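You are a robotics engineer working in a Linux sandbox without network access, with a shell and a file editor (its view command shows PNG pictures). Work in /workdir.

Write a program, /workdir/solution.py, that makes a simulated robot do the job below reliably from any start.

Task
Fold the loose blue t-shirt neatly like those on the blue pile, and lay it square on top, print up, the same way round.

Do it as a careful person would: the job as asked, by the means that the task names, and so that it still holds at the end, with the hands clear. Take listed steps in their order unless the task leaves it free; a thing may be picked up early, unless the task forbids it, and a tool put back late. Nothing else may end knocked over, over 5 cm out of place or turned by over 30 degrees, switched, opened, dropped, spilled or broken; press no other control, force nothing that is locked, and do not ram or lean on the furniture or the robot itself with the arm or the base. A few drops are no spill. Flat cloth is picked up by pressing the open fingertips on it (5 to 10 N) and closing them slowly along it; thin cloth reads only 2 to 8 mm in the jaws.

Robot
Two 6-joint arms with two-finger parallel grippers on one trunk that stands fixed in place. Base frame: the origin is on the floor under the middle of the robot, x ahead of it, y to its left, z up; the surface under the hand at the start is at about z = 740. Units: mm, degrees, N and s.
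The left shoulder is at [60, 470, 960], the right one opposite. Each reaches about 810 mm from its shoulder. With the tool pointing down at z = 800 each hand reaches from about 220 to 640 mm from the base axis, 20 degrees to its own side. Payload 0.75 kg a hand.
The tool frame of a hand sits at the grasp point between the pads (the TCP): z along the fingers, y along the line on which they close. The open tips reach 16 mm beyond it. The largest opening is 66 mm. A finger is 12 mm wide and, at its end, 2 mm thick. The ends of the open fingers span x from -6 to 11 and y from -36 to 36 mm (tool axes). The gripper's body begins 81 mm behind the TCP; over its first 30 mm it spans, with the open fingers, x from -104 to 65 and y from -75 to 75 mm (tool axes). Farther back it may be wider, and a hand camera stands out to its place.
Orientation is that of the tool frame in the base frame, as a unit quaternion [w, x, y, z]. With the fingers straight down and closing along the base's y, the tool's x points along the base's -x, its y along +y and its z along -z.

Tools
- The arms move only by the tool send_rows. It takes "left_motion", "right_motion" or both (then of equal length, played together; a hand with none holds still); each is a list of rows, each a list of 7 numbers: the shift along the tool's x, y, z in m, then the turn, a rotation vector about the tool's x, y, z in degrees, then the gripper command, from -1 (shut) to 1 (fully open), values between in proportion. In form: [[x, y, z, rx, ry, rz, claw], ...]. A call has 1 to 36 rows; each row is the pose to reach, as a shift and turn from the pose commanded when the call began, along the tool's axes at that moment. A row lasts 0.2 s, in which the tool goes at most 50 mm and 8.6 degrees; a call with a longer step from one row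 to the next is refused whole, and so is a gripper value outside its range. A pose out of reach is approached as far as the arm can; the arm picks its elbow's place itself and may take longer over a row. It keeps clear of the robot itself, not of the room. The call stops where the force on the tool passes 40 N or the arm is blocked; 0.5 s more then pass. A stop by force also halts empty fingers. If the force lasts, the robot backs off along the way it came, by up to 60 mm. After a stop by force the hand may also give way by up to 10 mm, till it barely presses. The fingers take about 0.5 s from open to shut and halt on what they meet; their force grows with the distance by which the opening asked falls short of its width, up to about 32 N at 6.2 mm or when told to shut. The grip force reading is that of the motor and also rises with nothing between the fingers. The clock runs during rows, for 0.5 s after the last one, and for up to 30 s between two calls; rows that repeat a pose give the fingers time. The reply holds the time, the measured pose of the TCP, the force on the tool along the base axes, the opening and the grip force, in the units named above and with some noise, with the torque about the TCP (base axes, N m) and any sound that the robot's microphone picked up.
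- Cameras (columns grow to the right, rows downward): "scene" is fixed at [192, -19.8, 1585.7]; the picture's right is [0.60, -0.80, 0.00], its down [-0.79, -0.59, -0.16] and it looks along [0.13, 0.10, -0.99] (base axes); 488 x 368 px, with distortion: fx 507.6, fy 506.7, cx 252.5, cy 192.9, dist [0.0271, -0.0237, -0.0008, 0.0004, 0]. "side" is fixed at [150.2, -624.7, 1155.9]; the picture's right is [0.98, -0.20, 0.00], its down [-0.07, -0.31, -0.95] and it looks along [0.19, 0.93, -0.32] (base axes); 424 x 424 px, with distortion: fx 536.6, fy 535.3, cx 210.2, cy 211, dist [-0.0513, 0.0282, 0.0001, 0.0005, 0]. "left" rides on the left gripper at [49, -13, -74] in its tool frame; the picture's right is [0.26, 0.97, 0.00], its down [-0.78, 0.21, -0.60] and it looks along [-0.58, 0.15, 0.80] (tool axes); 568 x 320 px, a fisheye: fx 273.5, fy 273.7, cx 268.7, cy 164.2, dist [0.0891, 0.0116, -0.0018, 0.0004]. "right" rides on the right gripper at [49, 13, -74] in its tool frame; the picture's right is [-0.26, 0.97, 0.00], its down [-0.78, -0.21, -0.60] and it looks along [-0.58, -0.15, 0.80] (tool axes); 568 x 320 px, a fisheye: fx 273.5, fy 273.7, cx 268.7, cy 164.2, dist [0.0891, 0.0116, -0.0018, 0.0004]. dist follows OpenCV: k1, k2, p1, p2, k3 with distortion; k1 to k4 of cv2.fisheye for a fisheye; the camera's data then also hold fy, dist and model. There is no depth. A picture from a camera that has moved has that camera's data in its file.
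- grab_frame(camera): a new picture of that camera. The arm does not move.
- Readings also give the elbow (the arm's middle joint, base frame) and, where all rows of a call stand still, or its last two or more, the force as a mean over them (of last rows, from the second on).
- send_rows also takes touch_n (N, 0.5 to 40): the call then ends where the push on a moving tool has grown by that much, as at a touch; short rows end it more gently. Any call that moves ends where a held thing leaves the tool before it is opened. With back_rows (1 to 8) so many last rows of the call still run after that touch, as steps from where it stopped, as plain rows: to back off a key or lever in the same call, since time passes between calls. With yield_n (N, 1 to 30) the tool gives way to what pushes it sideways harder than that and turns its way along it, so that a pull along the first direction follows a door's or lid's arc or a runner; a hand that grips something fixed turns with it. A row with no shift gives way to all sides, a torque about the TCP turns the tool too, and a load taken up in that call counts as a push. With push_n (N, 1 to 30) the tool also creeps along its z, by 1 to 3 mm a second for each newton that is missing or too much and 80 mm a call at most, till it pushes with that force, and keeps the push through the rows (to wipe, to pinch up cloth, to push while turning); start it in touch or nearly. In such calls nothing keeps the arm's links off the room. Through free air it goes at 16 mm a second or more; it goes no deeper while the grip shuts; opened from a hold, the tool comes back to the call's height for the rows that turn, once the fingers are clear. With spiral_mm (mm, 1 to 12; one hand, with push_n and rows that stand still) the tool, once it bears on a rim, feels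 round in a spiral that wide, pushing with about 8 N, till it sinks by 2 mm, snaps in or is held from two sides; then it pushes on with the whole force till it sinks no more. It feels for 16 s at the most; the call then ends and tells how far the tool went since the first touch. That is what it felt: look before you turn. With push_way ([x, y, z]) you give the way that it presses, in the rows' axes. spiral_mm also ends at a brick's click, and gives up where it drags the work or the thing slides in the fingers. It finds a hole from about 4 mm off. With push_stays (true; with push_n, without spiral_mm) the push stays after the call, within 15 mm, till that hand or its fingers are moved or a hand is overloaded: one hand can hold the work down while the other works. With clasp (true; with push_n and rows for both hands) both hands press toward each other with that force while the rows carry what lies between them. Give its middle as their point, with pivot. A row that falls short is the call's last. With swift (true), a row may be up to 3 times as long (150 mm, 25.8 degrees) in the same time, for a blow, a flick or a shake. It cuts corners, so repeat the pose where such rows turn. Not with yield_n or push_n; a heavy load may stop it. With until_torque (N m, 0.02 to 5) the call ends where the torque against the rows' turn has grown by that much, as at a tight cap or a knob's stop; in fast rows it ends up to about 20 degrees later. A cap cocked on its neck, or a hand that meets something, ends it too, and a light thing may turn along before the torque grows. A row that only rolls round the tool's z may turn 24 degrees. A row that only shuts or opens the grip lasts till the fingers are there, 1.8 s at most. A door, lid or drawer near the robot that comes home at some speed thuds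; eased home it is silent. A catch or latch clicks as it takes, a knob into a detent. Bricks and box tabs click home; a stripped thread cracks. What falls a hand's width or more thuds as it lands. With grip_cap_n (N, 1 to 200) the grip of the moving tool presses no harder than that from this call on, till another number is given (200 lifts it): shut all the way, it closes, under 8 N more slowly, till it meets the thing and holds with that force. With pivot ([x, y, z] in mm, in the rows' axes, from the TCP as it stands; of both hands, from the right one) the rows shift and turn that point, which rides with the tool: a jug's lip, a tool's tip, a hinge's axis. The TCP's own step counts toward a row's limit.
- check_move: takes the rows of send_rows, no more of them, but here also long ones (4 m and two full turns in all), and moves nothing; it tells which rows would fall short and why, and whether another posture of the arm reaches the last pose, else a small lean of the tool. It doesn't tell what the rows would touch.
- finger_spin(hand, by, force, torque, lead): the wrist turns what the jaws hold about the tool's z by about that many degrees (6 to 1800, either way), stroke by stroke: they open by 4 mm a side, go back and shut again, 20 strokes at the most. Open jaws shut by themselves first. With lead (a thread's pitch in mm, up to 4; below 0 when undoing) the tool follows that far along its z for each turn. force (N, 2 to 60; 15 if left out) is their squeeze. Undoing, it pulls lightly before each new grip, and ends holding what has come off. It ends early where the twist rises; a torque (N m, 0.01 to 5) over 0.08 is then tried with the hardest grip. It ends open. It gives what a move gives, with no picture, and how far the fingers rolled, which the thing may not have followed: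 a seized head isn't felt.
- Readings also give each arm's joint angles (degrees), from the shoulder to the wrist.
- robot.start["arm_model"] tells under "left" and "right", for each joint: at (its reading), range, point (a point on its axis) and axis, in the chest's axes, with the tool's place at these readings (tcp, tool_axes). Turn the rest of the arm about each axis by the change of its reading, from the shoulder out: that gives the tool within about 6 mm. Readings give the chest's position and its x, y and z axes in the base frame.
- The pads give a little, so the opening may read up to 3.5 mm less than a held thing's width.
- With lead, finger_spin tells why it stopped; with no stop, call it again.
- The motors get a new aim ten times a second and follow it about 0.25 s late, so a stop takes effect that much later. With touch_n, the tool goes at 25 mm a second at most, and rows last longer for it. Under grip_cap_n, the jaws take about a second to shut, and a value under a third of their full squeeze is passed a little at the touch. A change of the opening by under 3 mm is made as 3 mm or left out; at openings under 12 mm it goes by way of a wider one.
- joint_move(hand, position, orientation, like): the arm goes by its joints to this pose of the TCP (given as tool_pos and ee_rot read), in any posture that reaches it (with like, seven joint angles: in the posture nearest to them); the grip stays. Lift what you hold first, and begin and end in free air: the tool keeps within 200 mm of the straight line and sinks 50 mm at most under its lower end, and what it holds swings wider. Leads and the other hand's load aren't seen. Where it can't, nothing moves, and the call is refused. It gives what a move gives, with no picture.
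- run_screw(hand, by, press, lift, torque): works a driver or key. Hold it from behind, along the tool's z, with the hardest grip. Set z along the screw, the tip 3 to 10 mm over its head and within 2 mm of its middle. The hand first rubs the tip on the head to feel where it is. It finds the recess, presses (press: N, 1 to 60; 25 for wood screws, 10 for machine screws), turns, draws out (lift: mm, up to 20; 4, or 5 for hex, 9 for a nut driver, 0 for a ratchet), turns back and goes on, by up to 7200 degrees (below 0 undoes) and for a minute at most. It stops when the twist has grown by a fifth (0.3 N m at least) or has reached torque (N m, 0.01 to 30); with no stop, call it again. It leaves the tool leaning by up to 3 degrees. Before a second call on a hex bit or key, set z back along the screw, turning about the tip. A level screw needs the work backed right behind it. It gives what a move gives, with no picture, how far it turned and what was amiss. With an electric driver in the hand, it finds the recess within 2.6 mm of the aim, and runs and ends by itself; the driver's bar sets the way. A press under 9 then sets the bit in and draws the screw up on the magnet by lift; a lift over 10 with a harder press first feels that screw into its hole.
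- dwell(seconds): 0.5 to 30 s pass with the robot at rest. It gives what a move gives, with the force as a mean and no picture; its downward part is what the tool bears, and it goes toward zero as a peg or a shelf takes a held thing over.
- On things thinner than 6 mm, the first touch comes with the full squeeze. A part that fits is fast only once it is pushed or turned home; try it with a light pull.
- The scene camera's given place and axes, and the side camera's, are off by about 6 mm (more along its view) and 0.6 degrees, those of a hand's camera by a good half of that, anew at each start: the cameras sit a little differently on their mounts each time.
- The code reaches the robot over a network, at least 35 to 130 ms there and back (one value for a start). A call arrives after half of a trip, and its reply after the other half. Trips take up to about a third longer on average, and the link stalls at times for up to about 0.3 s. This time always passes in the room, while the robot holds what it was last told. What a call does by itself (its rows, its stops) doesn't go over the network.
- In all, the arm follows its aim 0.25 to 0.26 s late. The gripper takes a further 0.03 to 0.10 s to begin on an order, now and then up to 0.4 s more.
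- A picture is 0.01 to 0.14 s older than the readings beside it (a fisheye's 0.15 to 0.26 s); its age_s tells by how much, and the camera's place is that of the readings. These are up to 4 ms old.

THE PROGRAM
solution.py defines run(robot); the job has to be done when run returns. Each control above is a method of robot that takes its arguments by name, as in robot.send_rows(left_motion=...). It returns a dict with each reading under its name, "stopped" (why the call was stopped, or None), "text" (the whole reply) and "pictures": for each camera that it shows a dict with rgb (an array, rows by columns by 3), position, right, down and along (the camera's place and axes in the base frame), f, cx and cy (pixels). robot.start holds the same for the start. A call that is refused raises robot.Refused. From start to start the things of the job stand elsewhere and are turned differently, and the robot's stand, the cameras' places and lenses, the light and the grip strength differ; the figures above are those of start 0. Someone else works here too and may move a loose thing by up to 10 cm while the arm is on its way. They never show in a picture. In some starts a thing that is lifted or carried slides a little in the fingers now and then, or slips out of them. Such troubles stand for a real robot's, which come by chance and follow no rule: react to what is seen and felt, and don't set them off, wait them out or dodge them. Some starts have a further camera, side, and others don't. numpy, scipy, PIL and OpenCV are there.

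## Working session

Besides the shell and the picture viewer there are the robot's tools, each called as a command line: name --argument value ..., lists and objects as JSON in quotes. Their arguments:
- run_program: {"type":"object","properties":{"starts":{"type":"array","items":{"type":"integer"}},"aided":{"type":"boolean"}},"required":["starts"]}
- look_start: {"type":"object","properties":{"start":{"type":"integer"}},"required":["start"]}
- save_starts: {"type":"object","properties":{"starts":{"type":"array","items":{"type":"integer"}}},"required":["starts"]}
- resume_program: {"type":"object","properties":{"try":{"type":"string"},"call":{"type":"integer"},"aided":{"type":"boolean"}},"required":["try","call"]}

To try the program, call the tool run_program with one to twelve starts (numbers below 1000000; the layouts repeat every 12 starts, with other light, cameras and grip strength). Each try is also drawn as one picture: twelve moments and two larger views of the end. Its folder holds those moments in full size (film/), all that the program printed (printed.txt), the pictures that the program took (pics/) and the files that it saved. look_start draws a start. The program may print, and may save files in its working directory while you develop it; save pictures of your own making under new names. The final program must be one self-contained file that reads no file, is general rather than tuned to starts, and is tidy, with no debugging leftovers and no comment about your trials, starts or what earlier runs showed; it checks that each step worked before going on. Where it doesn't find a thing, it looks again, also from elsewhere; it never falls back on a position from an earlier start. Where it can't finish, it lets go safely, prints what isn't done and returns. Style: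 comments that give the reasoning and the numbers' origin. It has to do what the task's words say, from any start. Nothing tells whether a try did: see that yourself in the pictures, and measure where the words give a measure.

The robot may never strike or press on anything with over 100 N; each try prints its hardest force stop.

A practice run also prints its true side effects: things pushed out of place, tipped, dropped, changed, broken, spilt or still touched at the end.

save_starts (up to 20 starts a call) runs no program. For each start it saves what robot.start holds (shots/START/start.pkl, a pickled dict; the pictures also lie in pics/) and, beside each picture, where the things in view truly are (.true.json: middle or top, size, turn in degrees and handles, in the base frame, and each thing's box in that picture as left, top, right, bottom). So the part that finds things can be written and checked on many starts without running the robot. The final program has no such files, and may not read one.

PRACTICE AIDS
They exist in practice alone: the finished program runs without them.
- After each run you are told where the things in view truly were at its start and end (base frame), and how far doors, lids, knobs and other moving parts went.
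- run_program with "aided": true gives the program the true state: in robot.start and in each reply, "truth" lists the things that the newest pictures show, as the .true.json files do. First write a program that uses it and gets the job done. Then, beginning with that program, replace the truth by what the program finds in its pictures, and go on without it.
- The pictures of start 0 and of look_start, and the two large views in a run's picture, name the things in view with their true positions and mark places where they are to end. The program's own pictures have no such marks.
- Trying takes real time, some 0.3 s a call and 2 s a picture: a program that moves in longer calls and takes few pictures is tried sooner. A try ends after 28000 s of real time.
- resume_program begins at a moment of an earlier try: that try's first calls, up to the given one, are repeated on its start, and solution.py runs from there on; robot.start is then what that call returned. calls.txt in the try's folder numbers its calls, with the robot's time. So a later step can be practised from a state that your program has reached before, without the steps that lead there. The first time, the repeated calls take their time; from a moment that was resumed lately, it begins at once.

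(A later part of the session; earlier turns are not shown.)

View /workdir/m.png

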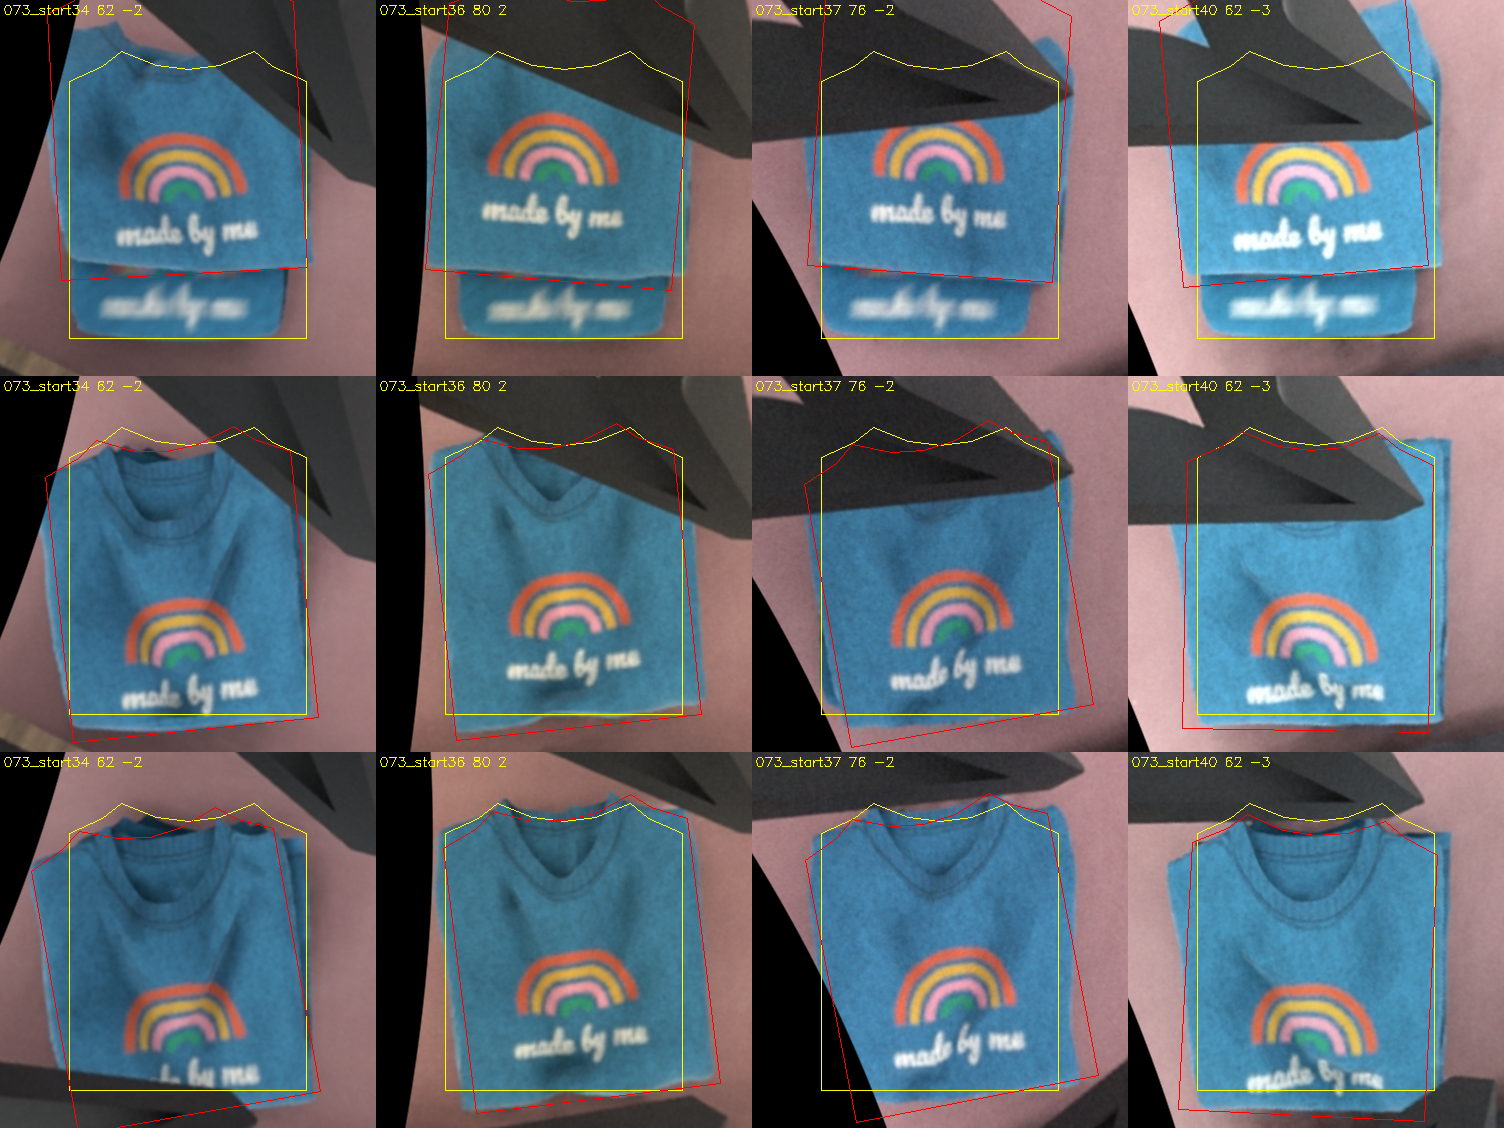

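```bash
cd /workdir && wc -l src/*.py && cat src/a_base.py src/b_see.py
```

```text
  231 src/a_base.py
  174 src/b_see.py
  170 src/c_grip.py
  252 src/d_fold.py
   40 src/dev.py
  201 src/e_lay.py
   36 src/f_run.py
   24 src/p1.py
    1 src/rs.py
   34 src/x1.py
    8 src/x2.py
    2 src/x3.py
   35 src/x4.py
   11 src/x5.py
    8 src/x6.py
   34 src/x7.py
   22 src/x8.py
 1283 total
import re

import cv2
import numpy as np
from scipy import ndimage
from scipy.spatial.transform import Rotation as Rot

HANDS = ('left', 'right')
SIDE = {'left': 1, 'right': -1}
TABLE = 740.0
CLOTH = TABLE + 4       # top of the flat shirt: two layers of 2 mm


class Trouble(Exception):
    """A step did not work; the text says which."""


# ---------------------------------------------------------------- geometry

def unit(angle):
    return np.array([np.cos(np.radians(angle)), np.sin(np.radians(angle)), 0.0])


def bearing(v):
    return float(np.degrees(np.arctan2(v[1], v[0])))


class Frame:
    """Axes on the table: a runs along the heading, l to the left of it."""

    def __init__(self, origin, heading):
        self.origin = np.array([origin[0], origin[1], 0.0])
        self.heading = float(heading)
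        self.axes = np.array([unit(heading), unit(heading + 90), [0, 0, 1]])

    def __call__(self, a, l, z=0.0):
        return self.origin + np.stack(np.broadcast_arrays(a, l, z), -1) @ self.axes

    def local(self, points):
        return (np.asarray(points)[..., :2] - self.origin[:2]) @ self.axes[:2, :2].T

    def moved(self, a, l, turn=0.0):
        return Frame(self(a, l), self.heading + turn)

    def shifted(self, by):
        return Frame(self.origin[:2] + by[:2], self.heading)


# -------------------------------------------------------------------- arms

SHOULDER = {h: np.array([60.0, 470.0 * SIDE[h], 960.0]) for h in HANDS}
TIP = np.array([2.0, 0.0, 16.0])    # middle of the fingertips, tool axes
# Corners of the gripper's body, camera and fingers, tool axes.
HULL = np.array([(x, y, -81) for x in (-37, 25) for y in (-73, 73)]
                + [(61, y, z) for y in (-25, 25) for z in (-62, -86)] + [(-104, y, -81) for y in (-20, 20)]
                + [(x, y, -55) for x in (-25, 25) for y in (-37, 37)]
                + [(0, y, 16) for y in (-20, 20)], float)


def posture(azimuth, tilt=0.0):
    """Fingers down, leaning by tilt toward azimuth and closing level across it."""
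    return Rot.from_euler('ZY', [azimuth, 180 - tilt], degrees=True)


def tilt_of(rot):
    return np.degrees(np.arccos(np.clip(-rot.apply([0, 0, 1])[2], -1, 1)))


def in_reach(hand, tip, rot, spare=0.0):
    """The wrist lies 216 mm behind the tips, on two links of 303 mm.

    The shoulder joint ends with the upper arm 9 degrees above level; 2 more are kept.
    """
    wrist = tip - rot.apply([2, 0, 216]) - SHOULDER[hand]
    far = np.linalg.norm(wrist) + spare
    return far <= 594 and np.degrees(np.arccos(far / 606) + np.arcsin(wrist[2] / far)) >= 11


def reached(hand, tip, rot, spare):
    """The pose nearest to this one that is in reach: it leans out first, then falls short.

    At 48 degrees the hand's camera comes down to the level of the tips.
    """
    out = bearing(tip - SHOULDER[hand])
    while not in_reach(hand, tip, rot, spare if tilt_of(rot) < 40 else 0):
        if tilt_of(rot) < 48:
            rot = Rot.from_rotvec(unit(out - 90) * np.radians(0.5)) * rot
        else:
            tip = tip - unit(out)
    return tip, rot


def level_posture(hand, tip, azimuth, least=0, spare=6):
    """Posture in which both fingertips meet the table at tip, or None if there is none."""
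    for tilt in range(least, 43, 2):
        if in_reach(hand, np.r_[tip[:2], TABLE - 10], posture(azimuth, tilt), spare):
            return posture(azimuth, tilt)
    return None


def plate_gap(tip, rot):
    """Room between the hand and the robot's base plate (x < 175, z < 830)."""
    points = tip + rot.apply(HULL - TIP)
    return np.maximum(points[:, 0] - 175, points[:, 2] - 830).min()


def pose(hand, tip, rot, opening=0, spare=0):
    """The nearest pose that is in reach and keeps the 13 mm from the plate that the robot asks for."""
    for _ in range(3):
        while plate_gap(tip, rot) < 13:
            tip = tip + [1, 0, 0]
        tip, rot = reached(hand, tip, rot, spare)
    return tip, rot, opening


def claw(opening):
    return -1.0 if opening <= 0 else min(1.0, opening / 33 - 1)


class Arms:
    """Moves the fingertips through absolute poses: (place, rotation, opening in mm)."""

    def __init__(self, robot):
        self.robot = robot
        self.last = robot.start
        self.goal = {h: (self.tip(h), self.rot(h), 66) for h in HANDS}
        self.scene_error = np.zeros(3)      # where the hands find things, less where the scene camera shows them

    def rot(self, hand):
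        w, x, y, z = self.last[hand + '_ee_rot']
        return Rot.from_quat([x, y, z, w])

    def tip(self, hand):
        return np.array(self.last[hand + '_tool_pos']) + self.rot(hand).apply(TIP)

    def lag(self, hand):
        """How far the soft arm rests from its command."""
        return self.tip(hand) - self.goal[hand][0]

    def width(self, hand):
        return self.last[hand + '_gripper_width']

    def press(self, hand):
        return self.last[hand + '_contact_force'][2]

    def picture(self, camera):
        reply = self.robot.grab_frame(camera=camera)
        dev_picture(reply)  #DEV
        picture = reply['pictures'][camera]
        return dict(picture, position=picture['position'] + self.scene_error) if camera == 'scene' else picture

    def nudge(self, hand, by=(0, 0, 0), opening=None):
        tip, rot, old = self.goal[hand]
        return tip + by, rot, old if opening is None else opening

    def play(self, paths, **options):
        """Runs the hands' lists of poses together, cut into rows of lawful length."""
        count = max(len(path) for path in paths.values())
        rows, at = {h: [] for h in paths}, {h: self.goal[h] for h in paths}
        for i in range(count):
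            to = {h: path[min(i, len(path) - 1)] for h, path in paths.items()}
            turns = {h: (to[h][1] * at[h][1].inv()).as_rotvec() for h in paths}
            # The TCP lies 16 mm off the tips, so a row's 50 mm are cut to 46.
            parts = 1 + int(max(max(np.linalg.norm(to[h][0] - at[h][0]) / 46,
                                    np.degrees(np.linalg.norm(turns[h])) / 8.4) for h in paths))
            for h in paths:
                rows[h] += [(at[h][0] + (to[h][0] - at[h][0]) * u, Rot.from_rotvec(turns[h] * u) * at[h][1], to[h][2])
                            for u in np.arange(1, parts + 1) / parts]
            at = to
        done = self.send({h: rows[h][:36] for h in paths}, options)
        if any(rows[h][done:] for h in paths):
            self.play({h: rows[h][done:] for h in paths}, **options)

    def send(self, rows, options):
        """One call. Gives how many rows were run, since a row that falls short is a call's last."""
        motions = {}
        for h, poses in rows.items():
            tip0, rot0, _ = self.goal[h]
            back, tcp0 = rot0.inv(), tip0 - rot0.apply(TIP)
            motions[h + '_motion'] = [[*(back.apply(tip - rot.apply(TIP) - tcp0) / 1000).tolist(),
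                                       *(back * rot).as_rotvec(degrees=True).tolist(), claw(opening)]
                                      for tip, rot, opening in poses]
        self.last = self.robot.send_rows(**motions, **options)
        if self.last['stopped']: log('STOPPED', self.last['stopped'], self.last['text'].replace('\n', ' ; ')[:900])  #DEV
        short = re.findall(r'(left|right) hand out of reach.*?row (\d+).*?short by ([\d.]+) mm and ([\d.]+)', self.last['text'])
        if short: log('SHORT', [l for l in self.last['text'].split('\n') if 'out of reach' in l], {h: (p[-1][0].round(), tilt_of(p[-1][1]).round()) for h, p in rows.items()})  #DEV
        done = min([int(row) for _, row, _, _ in short] + [len(poses) for poses in rows.values()])
        for h, poses in rows.items():
            self.goal[h] = poses[done - 1]
        # Rows count from the pose commanded. After a shortfall or a stop, that is about where the hand is.
        for h, _, millimetres, degrees in short:
            tip, rot, opening = self.goal[h]
            self.goal[h] = self.tip(h) if float(millimetres) > 5 else tip, self.rot(h) if float(degrees) > 1 else rot, opening
        if self.last['stopped']:
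            for h in rows:
                self.rebase(h)
            raise Trouble('a move was stopped: ' + self.last['stopped'])
        return done

    def rebase(self, hand):
        self.goal[hand] = self.tip(hand), self.rot(hand), self.goal[hand][2]

    def park(self, hands=HANDS):
        """High up and aside, out of the scene camera's view of the shirt."""
        self.play({h: [(np.array([300.0, 540.0 * SIDE[h], 995.0]), posture(-50 * SIDE[h]), self.goal[h][2])]
                   for h in hands})
        # Here a hand rests within 9 mm and 2 degrees of its command. More is left over from a stop.
        for h in hands:
            if np.linalg.norm(self.lag(h)) > 10 or (self.rot(h) * self.goal[h][1].inv()).magnitude() > np.radians(2.5):
                log('REBASE', h, self.lag(h).round(), np.degrees((self.rot(h) * self.goal[h][1].inv()).magnitude()))  #DEV
                self.rebase(h)

    def clear(self):
        """Lets go of everything, lifts the hands straight off the cloth and parks them."""
        low = [h for h in HANDS if self.tip(h)[2] < 900]
        if low:
            let_go(self, low, 44)
        self.park()


def let_go(arms, hands, opening, lift=90, away=None):
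    """Opens and lifts the hands. One that presses is eased first, or its opening fingers would snag.

    The finger on the cloth would push up a ridge as it opens, so a hand that has laid cloth down
    moves away from it meanwhile, by the vector given.
    """
    steps = ([(0, 0, None), (0, 0, 16), (0.3, 0, 16), (0.6, 0, (16 + opening) / 2), (0.9, 4, opening), (1, 20, opening), (1, lift, opening)] if away
             else [(0, 0, None), (0, 0, opening), (0, 20, opening), (0, lift, opening)])
    ease = {h: np.clip(arms.lag(h)[2] - 5, 0, 15) for h in hands}
    arms.play({h: [pose(h, *arms.nudge(h, u * (away[h] if away else 0) + np.array([0, 0, ease[h] + up]), width))
                   for u, up, width in steps] for h in hands})

# ------------------------------------------------------------------ seeing

def mirrored(half):
    return np.array(half + [(a, -l) for a, l in half[::-1]], float)


# Outline of the flat shirt from the middle of its hem, as the cameras measure it: hem corner,
# armpit, the cuff's two ends, shoulder, collar, neck.
SHIRT = mirrored([(0, 166.5), (262, 166), (250, 203), (344, 253), (405, 138), (436, 68), (448, 53),
                  (437, 25), (434, 0)])
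# The same with both sides folded in: hem corner, shoulder corner, collar, neck.
STRIP = mirrored([(0, 90), (420, 93), (423, 78), (439, 56), (429, 25), (428, 0)])


def project(picture, points):
    """Columns and rows of base-frame points, by OpenCV's two lens models."""
    rays = points - np.asarray(picture['position'])
    x, y, z = (rays @ np.asarray(picture[axis]) for axis in ('right', 'down', 'along'))
    k = np.asarray(picture.get('dist', [0] * 5), float)
    if picture.get('model') == 'fisheye':
        r = np.hypot(x, y) + 1e-9
        t = np.arctan2(r, z)
        scale = t * np.polyval([k[3], k[2], k[1], k[0], 1], t * t) / r
        u, v, seen = x * scale, y * scale, t < 1.35
    else:
        x, y = x / np.maximum(z, 1), y / np.maximum(z, 1)
        r2 = x * x + y * y
        scale = np.polyval([k[4], k[1], k[0], 1], r2)
        u = x * scale + 2 * k[2] * x * y + k[3] * (r2 + 2 * x * x)
        v = y * scale + k[2] * (r2 + 2 * y * y) + 2 * k[3] * x * y
        seen = (z > 1) & (r2 < 1.2)
    return (np.where(seen, picture['cx'] + picture['f'] * u, -1e4).astype('f4'),
            np.where(seen, picture['cy'] + picture.get('fy', picture['f']) * v, -1e4).astype('f4'))


def colours(picture):
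    """Red, green and blue, and the warmth: red against green, which changes little with light and shadow."""
    red, green, blue = np.moveaxis(cv2.GaussianBlur(np.ascontiguousarray(picture['rgb'], 'f4'), (0, 0), 0.9), 2, 0)
    return red, green, blue, (red - green) / (red + green + 10)


def evidence(picture):
    """+1 for blue cloth with its print, -1 for the table, 0 for the grey robot, which may hide either."""
    red, green, blue, warmth = colours(picture)
    cloth = ndimage.binary_opening(warmth < -0.11, np.ones((3, 3)))
    # The white lettering counts too, also where it runs over an edge. Its strokes are this wide.
    stroke = 12 if picture.get('model') == 'fisheye' else 4
    letters = (warmth < 0.02) & (green > 130) & (red > 120) & ndimage.binary_dilation(cloth, iterations=stroke)
    # The fingers mirror the table, but with less than half of its pink.
    pink = np.percentile(warmth, 85).clip(0.06, 0.16)
    table = np.maximum(np.clip(4 * warmth / pink - 1.8, 0, 1), green > 170)
    # The rainbow's red and yellow are much deeper than that pink.
    paint = (red > green + 10) & ((red > 1.8 * green + 10) | (green > 1.35 * blue + 10))
    table[ndimage.binary_dilation(paint, iterations=stroke // 3)] = 0
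    return np.where(ndimage.binary_fill_holes(cloth | letters), 1, -table).astype('f4')


def plan_view(picture, image, frame, z, size, step):
    """image as it lies on the level z, within size of the frame's origin; rows run along a."""
    ticks = np.arange(-size, size + step / 2, step)
    a, l = np.meshgrid(ticks, ticks, indexing='ij')
    return cv2.remap(image, *project(picture, frame(a, l, z)), cv2.INTER_LINEAR), a, l


def drawn(corners, cells):
    """The polygon with these corners (row, column) as a square image."""
    return cv2.fillPoly(np.zeros((cells, cells), 'u1'), [np.round(corners[:, ::-1] * 16).astype('i4')], 1, cv2.LINE_8, 4)


def match(picture, outline, frame, at, size, reach, turns, step, z=TABLE + 2, focus=None, skip=0):
    """The frame, up to reach away and turned about the point at, in which outline fits best.

    Also gives the share of the evidence that agrees (1 is all). With focus, what lies within
    that distance of at counts most. skip names a side (1 is the left) that is left out.
    """
    size, reach = round(size / step) * step, round(reach / step) * step
    middle = frame.moved(*at)
    seen, a, l = plan_view(picture, evidence(picture), middle, z, size, step)
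    if focus:
        seen *= np.exp(-(a * a + l * l) / (2 * focus ** 2)).astype('f4')
    seen[skip * (l + at[1]) > 60] = 0
    # Without both cloth and table in view there is no edge to go by.
    if min(seen.clip(0, 1).sum(), -seen.clip(-1, 0).sum()) < 0.03 * np.abs(seen).sum() + 1:
        return frame, 0.0
    cells, best = round(2 * (size + reach) / step) + 1, None
    for turn in turns:
        shape = drawn((Frame((0, 0), turn)(*(outline - at).T)[:, :2] + size + reach) / step, cells)
        score = cv2.matchTemplate(shape.astype('f4') * 2 - 1, seen, cv2.TM_CCORR) / np.abs(seen).sum()
        shifts = reach - np.arange(len(score)) * step
        # Along a straight edge all shifts fit alike, so the smallest is preferred.
        merit = score - 0.01 * (shifts[:, None] ** 2 + shifts ** 2) / reach ** 2 - (3e-5 * turn ** 2 if focus else 0)
        i, j = np.unravel_index(merit.argmax(), merit.shape)
        if best is None or merit[i, j] > best[0]:
            best = merit[i, j], float(score[i, j]), middle.moved(shifts[i], shifts[j], turn)
    return best[2].moved(-at[0], -at[1]), best[1]


def locate(picture, outline, frame, reach, turn=16, z=TABLE + 2, skip=0):
    """Where the shirt, with this outline, has got to from frame: first roughly, then finely."""
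    middle = (outline[:, 0].max() / 2, 0)
    size, step = middle[0] + 65, 3 if reach <= 60 else 5
    frame, _ = match(picture, outline, frame, middle, size + reach / 3, reach, np.arange(-turn, turn + 1, step - 1), step, z, skip=skip)
    frame, fit = match(picture, outline, frame, middle, size, 3 * step, np.arange(-3, 3.1, 0.5), 1.5, z, skip=skip)
    log('locate', frame.origin[:2].round(), round(frame.heading, 1), round(fit, 2))  #DEV
    if fit < 0.85:
        raise Trouble('the shirt does not lie as it should')
    return frame


def silhouette(picture, outline, frame, z=TABLE + 8):
    """The true rim, in frame's axes, of cloth that has about this outline.

    Not every scene camera sees the whole table; where it sees nothing, the outline stands in.
    Folded edges are round and stand out most about 8 mm over the table.
    """
    middle = np.array([outline[:, 0].max() / 2, 0])
    seen, _, _ = plan_view(picture, evidence(picture), frame.moved(*middle), z, 330, 1)
    expected = drawn(outline - middle + 330, len(seen)) > 0
    hidden = ndimage.binary_dilation(ndimage.binary_opening(seen == 0, np.ones((15, 15))), iterations=4)
    pieces, _ = ndimage.label(np.where(hidden, expected, seen > 0))
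    piece = (pieces == np.bincount(pieces[expected & (pieces > 0)]).argmax()).astype('u1')
    rim = max(cv2.findContours(piece, cv2.RETR_EXTERNAL, cv2.CHAIN_APPROX_NONE)[0], key=len)
    return rim[:, 0, ::-1] + middle - 330


def rainbow(picture, frame, z, turns=range(-24, 25)):
    """The frame of the print, from the middle of the rainbow's base to its crown, in a folded shirt's axes."""
    red, green, _, warmth = (plan_view(picture, channel, frame.moved(90, 0), z, 159, 1.5)[0] for channel in colours(picture))
    # The table is warm too, but has no cloth or grey hand on both sides of it.
    cool = ndimage.binary_opening(warmth < 0.02, np.ones((5, 5))).cumsum(axis=1)
    printed = ((warmth > 0.06) | ((warmth > -0.15) & (red > 120) & (green > 130))) & (cool > 0) & (cool < cool[:, -1:])
    cells, best = np.moveaxis(np.mgrid[-51:52, -51:52] * 1.5, 0, -1), (0, None)
    for turn in turns:
        # The warm arcs fill half a ring from 22 to 50 mm. The lettering is a band of 116 by 17 mm below it.
        a, l = np.moveaxis(Frame((0, 0), turn).local(cells), -1, 0)
        ring = np.clip(a / 1.5 + 0.5, 0, 1) * (abs(np.hypot(a, l) - 36) < 14)
        shape = ring + np.clip((8.5 - abs(a + 29.5)) / 1.5 + 0.5, 0, 1) * (abs(l) < 58)
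        around = (a > -46) & (np.hypot(a.clip(0), l) < 64)
        score = cv2.matchTemplate(printed.astype('f4'), (2 * shape - around).astype('f4'), cv2.TM_CCORR)
        score = ndimage.gaussian_filter(score, 1) / ring.sum()
        i, j = np.unravel_index(score.argmax(), score.shape)
        if score[i, j] > best[0]:
            best = score[i, j], Frame((i * 1.5 + 7.5, j * 1.5 - 82.5), turn)
    log('rainbow', round(best[0], 2), best[1] and (best[1].origin[:2].round(), best[1].heading))  #DEV
    if best[0] < 0.2:
        raise Trouble('the print does not show')
    return best[1]


def edge_beyond(picture, frame, span, lanes, z=TABLE + 8):
    """Where, within span, the cloth ends along each lane l. Lanes in which an arm hides that are left out."""
    steps = np.arange(*span)
    seen = cv2.remap(evidence(picture), *project(picture, frame(steps, lanes[:, None], z)), cv2.INTER_LINEAR)
    # The end is the first cloth with bare table right behind it.
    table = ndimage.minimum_filter1d(seen < -0.3, 8, axis=1)
    ends = (seen[:, :-10] > 0) & (seen[:, 1:-9] <= 0) & table[:, 10:]
    clear = ends.any(axis=1)
    return lanes[clear], steps[ends.argmax(axis=1)[clear]] + 0.5


def line_through(xs, ys, ends, wish):
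    """The best line's values at the two ends. Where too little shows, it is taken to lie as wished."""
    share = (xs - ends[0]) / (ends[1] - ends[0])
    return np.linalg.lstsq(np.r_[np.c_[1 - share, share], 0.5 * np.eye(2)], np.r_[ys, 0.5 * wish], rcond=None)[0]


def side_at(rim, side, a, span=25):
    """How far the rim (in a frame's axes) lies to that side of the axis, round a."""
    near = rim[(abs(rim[:, 0] - a) < span) & (side * rim[:, 1] > 0)]
    if len(near) < span:
        raise Trouble('an edge of the shirt is missing')
    return float(np.median(side * near[:, 1]))
```

```bash
cd /workdir && cat src/c_grip.py src/d_fold.py
```

```text
# ---------------------------------------------------------------- gripping

class Spot:
    """A place at the cloth's edge, and how a hand stands over it.

    The joints' readings are off by a centimetre or two at the tips, differently in each posture.
    The hand's camera shares that error, so a close-up of the spot gives the frame in which this
    hand, in this posture, truly meets it.

    The jaws close across the outline at its point edge, one finger bite millimetres on the cloth.
    The tips meet something at the height top, and the outline lies at the height z. The hand leans
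    by least degrees or more, and hovers higher by thick. It is rolled by roll degrees so that the
    outer finger reaches the table beside thick cloth. A straight edge tells only the offset across it.
    """

    def __init__(self, hand, outline, frame, edge, azimuth, opening, bite,
                 top=CLOTH, z=TABLE + 2, least=0, thick=0, roll=1, straight=False):
        self.hand, self.outline, self.frame, self.edge = hand, outline, frame, np.array(edge, float)
        self.azimuth, self.opening, self.top, self.z = azimuth, opening, top, z
        self.least, self.thick, self.roll, self.straight = least, thick, roll, straight
        across = unit(azimuth + 90)[:2]
        self.inward = across * np.sign(across @ (outline.mean(axis=0) - self.edge))
        self.at = self.edge + (bite - opening / 2) * self.inward
        self.rot, self.lag, self.rise, self.got = None, np.zeros(3), 0.0, None

    def place(self, z=0.0):
        return self.frame(*self.at, z)

    def stand(self, spare=4):
        """Chooses the posture. Far out, the hand turns toward its arm's line, along which it can lean."""
        if self.rot is not None and in_reach(self.hand, self.place(TABLE - 10), self.rot):
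            return
        wish = self.frame.heading + self.azimuth
        toward = np.sign(bearing(self.place() - SHOULDER[self.hand]) - wish)
        options = [(turn, level_posture(self.hand, self.place(), wish + toward * turn, self.least, spare))
                   for turn in range(0, 36, 5)]
        options = [(turn + tilt_of(rot), turn, rot) for turn, rot in options if rot is not None]
        if not options:
            raise Trouble('a place to grip is out of reach')
        _, turn, self.rot = min(options, key=lambda option: option[0])
        self.azimuth += toward * turn

    def above(self, heights):
        self.stand()
        rot = Rot.from_rotvec(unit(self.frame.heading + bearing(self.inward) - 90) * np.radians(self.roll)) * self.rot
        return [pose(self.hand, self.place(self.top + self.rise + up + self.thick * (up > 20)) - self.lag, rot, self.opening)
                for up in heights]

    def look(self, arms):
        """Moves the frame to where the hand's camera sees the outline. Gives how far that was."""
        frame, fit = match(arms.picture(self.hand), self.outline, self.frame, self.edge, 80, 36,
                           range(-12, 13, 2), 1, z=self.z + self.rise, focus=40)
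        shift = frame(*self.edge) - self.frame(*self.edge)
        if self.straight:
            inward = self.inward @ self.frame.axes[:2]
            shift = inward * (inward @ shift)
        log('  look', self.hand, shift[:2].round(), round(frame.heading - self.frame.heading), round(fit, 2), 'lag', arms.lag(self.hand).round(), 'tilt', tilt_of(self.rot).round(), 'az', self.azimuth, 'rise', round(self.rise))  #DEV
        if fit < 0.7:
            raise Trouble('the cloth is not where it was seen')
        self.frame = self.frame.shifted(shift)
        return np.linalg.norm(shift)


def sight(arms, spot, approach):
    """Hovers over the spot until its place, as this hand reads it, has settled."""
    for _ in range(3):
        arms.play({spot.hand: spot.above(approach)})
        if spot.look(arms) < 14:
            break
        approach = approach[-1:]
    return spot.frame(*spot.edge)


def press_down(arms, hands, force):
    """Lowers the hands until they read that force.

    Friction alone can read nearly as much, so the arm must also have given by 8 mm, or read 6 N more.
    For each newton it gives 1 mm when stretched out, and a third of that near the shoulder.
    """
    for _ in range(8):
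        short = {h: force - arms.press(h) for h in hands}
        short = {h: n for h, n in short.items() if n > (1.5 if arms.lag(h)[2] > 8 else -6) and arms.lag(h)[2] < 18}
        if not short:
            return
        give = {h: np.clip(np.linalg.norm(arms.tip(h) - SHOULDER[h]) / 550, 0.3, 1.1) for h in short}
        arms.play({h: [pose(h, *arms.nudge(h, (0, 0, -np.clip(give[h] * n, 3, 7 * give[h]))))] for h, n in short.items()})


def back_off(arms, spots):
    """On the way up a hand trails its command by as much as 20 mm, so it is sent well above the cloth."""
    let_go(arms, [s.hand for s in spots], spots[0].opening, 55 + spots[0].thick)


def touch(arms, spots, force, within, approach):
    """Sets the open tips on the spots, by the hands' cameras.

    The camera looks at a slant, so a wrong height puts the cloth in a wrong place. The look from
    above is therefore checked by one taken in touch, where the height is known.
    """
    arms.play({s.hand: s.above(approach) for s in spots})
    for s in spots:
        if s.look(arms) > 30:       # nearly as far as one look searches
            sight(arms, s, approach[-1:])
        # Pressing makes the tips skid about 2 mm away from the shoulder.
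        s.lag = arms.lag(s.hand) * [1, 1, 0] + 2 * unit(bearing(s.place() - SHOULDER[s.hand]))
    for slack in (1, 1.3, 2, 3):
        arms.play({s.hand: s.above((22, 12, 3, -7)) for s in spots})
        press_down(arms, [s.hand for s in spots], force)
        show(arms, 'down', [s.hand for s in spots])  #DEV
        again = []
        for s in spots:
            s.rise, s.lag = arms.tip(s.hand)[2] - s.top, arms.lag(s.hand) * [1, 1, 0]
            if not s.thick:
                s.look(arms)
            miss = (s.above([0])[0][0] - arms.goal[s.hand][0])[:2]
            log('  miss', s.hand, miss.round())  #DEV
            if np.linalg.norm(miss) > within * slack:
                again.append(s)
        spots = again
        if not spots:
            return
        back_off(arms, spots)
    raise Trouble('the cloth could not be aimed at')


def pinch(arms, spots, within=6, thinnest=1.0, give=0):
    """Presses the open tips on the spots and shuts them; a hand that got nothing tries again."""
    approach, stops = (90, 50, 24), 0
    for force in (12, 13, 14, 14):      # as read; some of it is the joints' friction
        touch(arms, spots, force, within, approach)
        approach = (24,)
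        for s in spots:
            s.got = s.frame.local(arms.tip(s.hand))
        # The tips' friction adds twice the push to the force read, so a hand that presses hard is eased.
        ease = {s.hand: np.clip(min(0.6 * (arms.press(s.hand) - 13), arms.lag(s.hand)[2] - 8), 0, 4) + 3 * stops for s in spots}
        try:
            arms.play({s.hand: [arms.nudge(s.hand, np.r_[give * s.inward, ease[s.hand]] @ s.frame.axes, 0)] for s in spots},
                      grip_cap_n=25)
            # A row that also moves does not wait for the fingers.
            if give or any(ease.values()):
                arms.play({s.hand: [arms.goal[s.hand]] * 4 for s in spots})
        except Trouble:
            log('STOP in shut')  #DEV
            # A fingertip has snagged, and the stop has halted the fingers: begin again.
            back_off(arms, spots)
            stops += 1
            continue
        show(arms, 'shut', [s.hand for s in spots])  #DEV
        # Empty jaws read 0; one fold of this cloth reads more than 1 mm.
        spots = [s for s in spots if arms.width(s.hand) < thinnest]
        if not spots:
            return
        log('MISS', [s.hand for s in spots])  #DEV
        # A hand is truly rolled by up to 6 degrees from its reading, so one finger may have hovered.
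        # Shutting draws the hand toward the other one, which bore the load.
        for s in spots:
            drawn_in = (s.frame.local(arms.tip(s.hand)) - s.got) @ s.inward - give
            s.at, s.roll = s.at + 3 * s.inward, s.roll + (5 if drawn_in > 0 else -5)
        back_off(arms, spots)
    raise Trouble('the cloth could not be pinched')


def unmoved(arms, outline, frame, within, z=TABLE + 2):
    """Checks that nobody has shifted the shirt since it was seen in frame. The hands may hide most of it."""
    middle = (outline[:, 0].max() / 2, 0)
    now, fit = match(arms.picture('scene'), outline, frame, middle, middle[0] + 100, 110, (-8, -4, 0, 4, 8), 4, z)
    log('unmoved', (now(*middle) - frame(*middle))[:2].round(), round(fit, 2))  #DEV
    if fit > 0.85 and np.linalg.norm(now(*middle) - frame(*middle)) > within:
        raise Trouble('the shirt was moved')

# ----------------------------------------------------------------- folding

# The shirts on the pile are 189 mm wide. The sleeves make the shoulder end spread again after the fold.
HALF_WIDTHS = np.array([94, 89])
SHOULDER_AT = 424       # from the hem to where a side fold meets the shoulder


def hand_on(side):
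    return 'left' if side > 0 else 'right'


def dragged(frame, held, pull, spread, middle=240):
    """Where cloth gets to when its point held is pulled along: a plate with even friction.

    The middle of its weight lies so far along its axis, and the weight a mean of spread from there.
    """
    for _ in range(6):
        arm, step = frame(*held) - frame(middle, 0), pull / 6
        turn = np.degrees(np.cross(arm, step)[2] / (spread ** 2 + arm @ arm))
        frame = Frame(frame(*held) + step, frame.heading + turn).moved(-held[0], -held[1])
    return frame


def drag(arms, hand, pull, turn):
    tip, rot, _ = arms.goal[hand]
    arms.play({hand: [pose(hand, tip + pull * u, Rot.from_euler('z', turn * u, degrees=True) * rot)
                      for u in np.linspace(0, 1, 3 + int(np.linalg.norm(pull) / 15))]})


def mirror(point, line):
    """Where point gets to by a fold along the line through two points."""
    across = unit(bearing(line[1] - line[0]) + 90)[:2]
    return point - 2 * across * (across @ (point - line[0]))


def side_fold(widths, side):
    return np.c_[(0, SHOULDER_AT), side * widths]


def fold_side(arms, frame, outline, side, widths, centre):
    """Turns one side over the back by its cuff; the rest of that side follows like a page.

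    widths are those to be left at the hem and at the shoulder. With centre, the shirt is first
    pulled by that cuff to the middle between the arms.
    """
    hand = hand_on(side)
    # Across the cuff, one finger 11 mm off the cloth and one 23 mm on it. More stays curled up.
    cuff = Spot(hand, SHIRT, frame, (315, 237.5 * side), 28 * side, 34, 23)
    pinch(arms, [cuff])
    unmoved(arms, outline, frame, 14)
    held, offset = cuff.got + 17 * cuff.inward, cuff.frame.origin - frame.origin
    arms.play({hand: [pose(hand, cuff.frame(*cuff.got, CLOTH + cuff.rise + 10), cuff.rot)]})
    pull = np.array([0, -frame(SHOULDER_AT, 0)[1] / 1.1, 0])    # the shirt turns a little as it comes
    if centre and side * pull[1] > 15:
        log('pull', pull.round())  #DEV
        goal = dragged(frame, held, pull, 155)
        drag(arms, hand, pull, goal.heading - frame.heading)
        frame = locate(arms.picture('scene'), outline, goal, 60)
        truth('pulled')  #DEV

    # The cloth needs 14 mm to turn up into the jaws. A low arc rolls the fold right down to the hem.
    start, begun = arms.goal[hand][0], bearing(arms.goal[hand][1].apply([-1, 0, 0]))
    end = mirror(held, side_fold(widths, side)) + (VAR['ca'], (14 + VAR['cl']) * side)
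    end = frame(*end, CLOTH + cuff.rise + VAR['gap'] + 4 * centre) + offset
    arms.play({hand: [pose(hand, start + (end - start) * (1 - np.cos(u * np.pi)) / 2
                           + np.sin(u * np.pi) * (VAR['bow'] * frame.axes[0] + [0, 0, VAR['arc']]),
                           posture(begun + (frame.heading - 28 * side - begun) * u))
                      for u in np.linspace(0, 1, 17)]})

    # A fold can be drawn in but not pushed out, so it is laid wide and then drawn in by sight.
    for tries in range(3):
        show(arms, 'end', [hand])  #DEV
        picture = arms.picture('scene')
        frame = locate(picture, outline, frame, 30, skip=side)
        truth('hold%d' % centre)  #DEV
        a, width = edge_beyond(picture, frame.moved(0, 0, 90 * side), (50, 220), -side * np.arange(20, 400))
        lies = line_through(-side * a, width, (0, SHOULDER_AT), widths)
        pull = mirror(held, side_fold(np.minimum(lies, widths), side)) - mirror(held, side_fold(lies, side))
        log('  lies', lies.round(), 'wish', np.round(widths), 'pull', pull.round(), [(int(-side * a[i]), int(width[i])) for i in range(0, len(a), 50)])  #DEV
        if (lies - widths).max() < 6 or tries == 2:
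            break
        drag(arms, hand, pull @ frame.axes[:2] * min(1, 25 / np.linalg.norm(pull)), 0)
    let_go(arms, [hand], 34)
    arms.park([hand])
    # The hands' errors are their own, so the mean of both cuffs' offsets is that of the scene camera.
    learnt = offset / 2 if centre else offset
    arms.scene_error += learnt
    return frame.shifted(learnt), lies


def one_side_folded(side, widths):
    """The outline with that side folded in, to these widths from the hem to the shoulder."""
    return np.r_[np.c_[np.linspace(0, SHOULDER_AT, len(widths)), widths], SHIRT[5:]] * [1, side]


def fold_first_side(arms):
    frame = locate(arms.picture('scene'), SHIRT, Frame((220, 0), 0), 200, 48)
    # A hand reaches across the shirt only if it lies toward that hand's side.
    side = 1 if frame(330, 0)[1] > 0 else -1
    return side, *fold_side(arms, frame, SHIRT, side, HALF_WIDTHS, False)


def fold_second_side(arms, side, frame, lies):
    """Folds the side opposite to this one, so far that the two together leave the right width."""
    picture, outline = arms.picture('scene'), one_side_folded(side, lies)
    frame = locate(picture, SHIRT, locate(picture, outline, frame, 120), 9, 2, skip=side)
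    rim = silhouette(picture, outline, frame)
    first = np.array([side_at(rim, side, a) for a in (40, 200, 360)])
    log('first', first.round())  #DEV
    truth('first')  #DEV
    widths = np.clip(2 * HALF_WIDTHS - first[[0, 2]], HALF_WIDTHS - 6, HALF_WIDTHS + 4)
    return fold_side(arms, frame, one_side_folded(side, first), -side, widths, True)[0]


def find_strip(arms, frame):
    """The frame of the shirt with both sides folded (origin at the middle of the hem), and its rim."""
    picture = arms.picture('scene')
    frame = locate(picture, STRIP, frame, 120, z=TABLE + 8)
    for _ in range(2):
        rim = silhouette(picture, STRIP, frame)
        near, far = [(side_at(rim, 1, a) - side_at(rim, -1, a)) / 2 for a in (70, 360)]
        hem = np.median(rim[(abs(rim[:, 1]) < 60) & (rim[:, 0] < 200), 0])
        frame = frame.moved(70, near, bearing((290, far - near))).moved(hem - 70, 0)
    rim = silhouette(picture, STRIP, frame)
    log('strip', frame.origin[:2].round(), round(frame.heading, 1), 'len', rim[:, 0].max().round(),  #DEV
        'w', [round(side_at(rim, 1, a) + side_at(rim, -1, a)) for a in (35, 120, 220, 300, 380)], 'off', round(off_station(frame, 0), 1))  #DEV
    return frame, rim


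def off_station(frame, spare, margin=0):
    """By how many millimetres the strip misses the place where both hands can fold it in half.

    Leaning as far as it may, a hand reaches 712 mm from its shoulder, of which 24 are kept for
    its error. At the hem it must keep off the base plate.
    """
    far = max(np.linalg.norm((frame(410, 80 * SIDE[h]) - SHOULDER[h])[:2]) for h in HANDS) - 688 + margin
    near = 175 - min(frame(0, l)[0] for l in (-80, 80))
    return np.linalg.norm(np.maximum([far + spare, near + spare, 3 * (abs(frame.heading) - 9) + spare], 0))


def draw_back(arms, frame, margin):
    """Pulls the strip by a corner of the hem until its far end is in reach. Pushed cloth would buckle."""
    frame, rim = find_strip(arms, frame)
    truth('second')  #DEV
    for _ in range(3):
        if off_station(frame, 0, margin) < 2:
            break
        plans = [(side, length * unit(frame.heading + side * slant)) for side in (1, -1)
                 for length in range(10, 130, 5) for slant in range(90, 201, 10)]
        side, pull = min(plans, key=lambda plan: off_station(dragged(frame, (35, 80 * plan[0]), plan[1], 125), 9, margin)
                         + 0.1 * np.linalg.norm(plan[1]))
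        goal, width = dragged(frame, (35, 80 * side), pull, 125), side_at(rim, side, 35)
        if off_station(goal, 0, margin) > off_station(frame, 0, margin) - 2:
            break
        log('pull', side, pull.round(), 'to', goal.origin.round(), round(goal.heading))  #DEV
        corner = Spot(hand_on(side), rim, frame, (35, width * side), -180 * side, 36, 24, z=TABLE + 6, least=16, roll=2, straight=True)
        pinch(arms, [corner], within=9)
        arms.play({corner.hand: [pose(corner.hand, corner.frame(*corner.got, CLOTH + corner.rise + 10), corner.rot)]})
        drag(arms, corner.hand, pull, goal.heading - frame.heading)
        let_go(arms, [corner.hand], 36)
        arms.park([corner.hand])
        frame, rim = find_strip(arms, goal)
    truth('drawn')  #DEV
    return frame, rim


def upper_half(arms, frame):
    """The frame of the fold, and how far each held corner has still to go toward the hem."""
    picture = arms.picture('scene')
    truth('land')  #DEV
    # The round fold stands out most 15 mm up. The hem gets hidden, so the rainbow tells the upper half's length.
    l, ends = edge_beyond(picture, frame, (150, 310), np.arange(-75, 76), TABLE + 15)
    ends = line_through(l, ends, (40, -40), np.full(2, np.median(ends) if len(l) else 240))
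    fold = frame.moved(ends.mean(), 0, 180)
    mark = rainbow(picture, fold, TABLE + 28, [0]).origin[0]
    log('  fold', ends.round(1), len(l), 'hem', round(mark))  #DEV
    # The fold rolls half as far as the corners go.
    return fold, np.clip(2 * (VAR['mark'] - mark + ends - ends.mean()), 0, 70)


def misalignment(arms, frame, rim, corners):
    """How far each held corner lies to the left of its place over the lower half's edge, by that hand's camera."""
    aside = []
    for s in corners:
        side, tip = SIDE[s.hand], frame.local(arms.tip(s.hand))
        _, edge = edge_beyond(arms.picture(s.hand), frame.moved(0, 0, 90 * side), (45, 150),
                              -side * (tip[0] + np.arange(-35, 20)), TABLE + 5)
        inside = side_at(rim, side, 385) - side * s.got[1] + VAR['li']
        aside.append(tip[1] - side * (np.median(edge) - inside) if len(edge) > 5 else np.nan)
    log('  aside', np.round(aside))  #DEV
    # Where the upper half hides one edge, the other tells the part of the error that both hands share.
    seen = np.abs(aside) < 22
    return np.where(seen, aside, 0.6 * np.sum(aside, where=seen)).clip(-12, 12)


def take_corners(arms, frame):
    """Pinches both shoulder corners. If that fails they may lie farther out than they looked, so they are drawn nearer."""
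    for margin in (4, 18, 30):
        frame, rim = draw_back(arms, frame, margin)
        corners = [Spot(hand_on(side), rim, frame, rim[np.argmax(rim @ unit(45 * side)[:2])], -45 * side, 44,
                        VAR['deep'][side < 0], z=TABLE + 7) for side in (1, -1)]
        log('corners', [s.edge.round() for s in corners])  #DEV
        try:
            # The thick corner curls up round a pressing finger, which blurs the look taken in touch.
            pinch(arms, corners, within=13, thinnest=1.8)
            return frame, rim, corners
        except Trouble as trouble:
            log('TROUBLE corners', trouble)  #DEV
            arms.clear()
    raise Trouble('the shoulder corners could not be taken')


def fold_in_half(arms, frame):
    """Lays the collar end over the hem, by both shoulder corners, which brings the print up."""
    frame, rim, corners = take_corners(arms, frame)
    unmoved(arms, STRIP, frame, 32, TABLE + 8)
    return lay_over(arms, frame, rim, corners)


def lay_over(arms, frame, rim, corners):
    check('lay_over', arms, frame, rim, corners)  #DEV
    paths = {}
    way = np.array(VAR['way'], float)
    marks = np.r_[0, np.cumsum(np.linalg.norm(np.diff(way, axis=0), axis=1))]
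    for s in corners:
        side, paths[s.hand] = SIDE[s.hand], []
        for at in np.linspace(0, marks[-1], VAR['ln']):
            a, up = (np.interp(at, marks, column) for column in way.T)
            u = (way[0, 0] - a) / (way[0, 0] - way[-1, 0])
            tip = ((1 - u) * s.frame(*s.got, s.rise) + u * frame(400 + way[-1, 0] - s.got[0], s.got[1] + VAR['ll'] * side)
                   + [0, -6 * side * np.sin(u * np.pi), CLOTH + up])
            # Each hand turns as its corner does, and lands leaning inward, which keeps the two apart.
            k = np.clip(u / VAR['lk'], 0, 1)
            tilt = tilt_of(s.rot) * (1 - k) + 34 * k + 8 * np.sin(k * np.pi)
            paths[s.hand].append(pose(s.hand, tip, posture(frame.heading + s.azimuth * (1 - k) - 128 * side * k, tilt)))
    arms.play(paths)

    aside = misalignment(arms, frame, rim, corners)
    for tries in range(3):
        show(arms, 'land')  #DEV
        fold, ahead = upper_half(arms, frame)
        if tries == 2 or (tries and ahead.max() < 14):
            break
        # Cloth grips cloth better than the table, so the upper half is lifted off before it is moved.
        arms.play({h: [pose(h, *arms.nudge(h, np.array([back - u * by, -u * off, up]) @ frame.axes)) for u, back, up in VAR['hop']]
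                   for h, by, off in zip(HANDS, ahead, aside)})
        aside = np.zeros(2)
    let_go(arms, HANDS, 34, away={h: unit(frame.heading + 135 * SIDE[h]) * VAR['ac'] for h in HANDS})
    arms.play({h: [pose(h, frame(120, SIDE[h] * 170, CLOTH + 170), posture(frame.heading - 110 * SIDE[h], 36), 34)] for h in HANDS})
    arms.park()
    return fold
```

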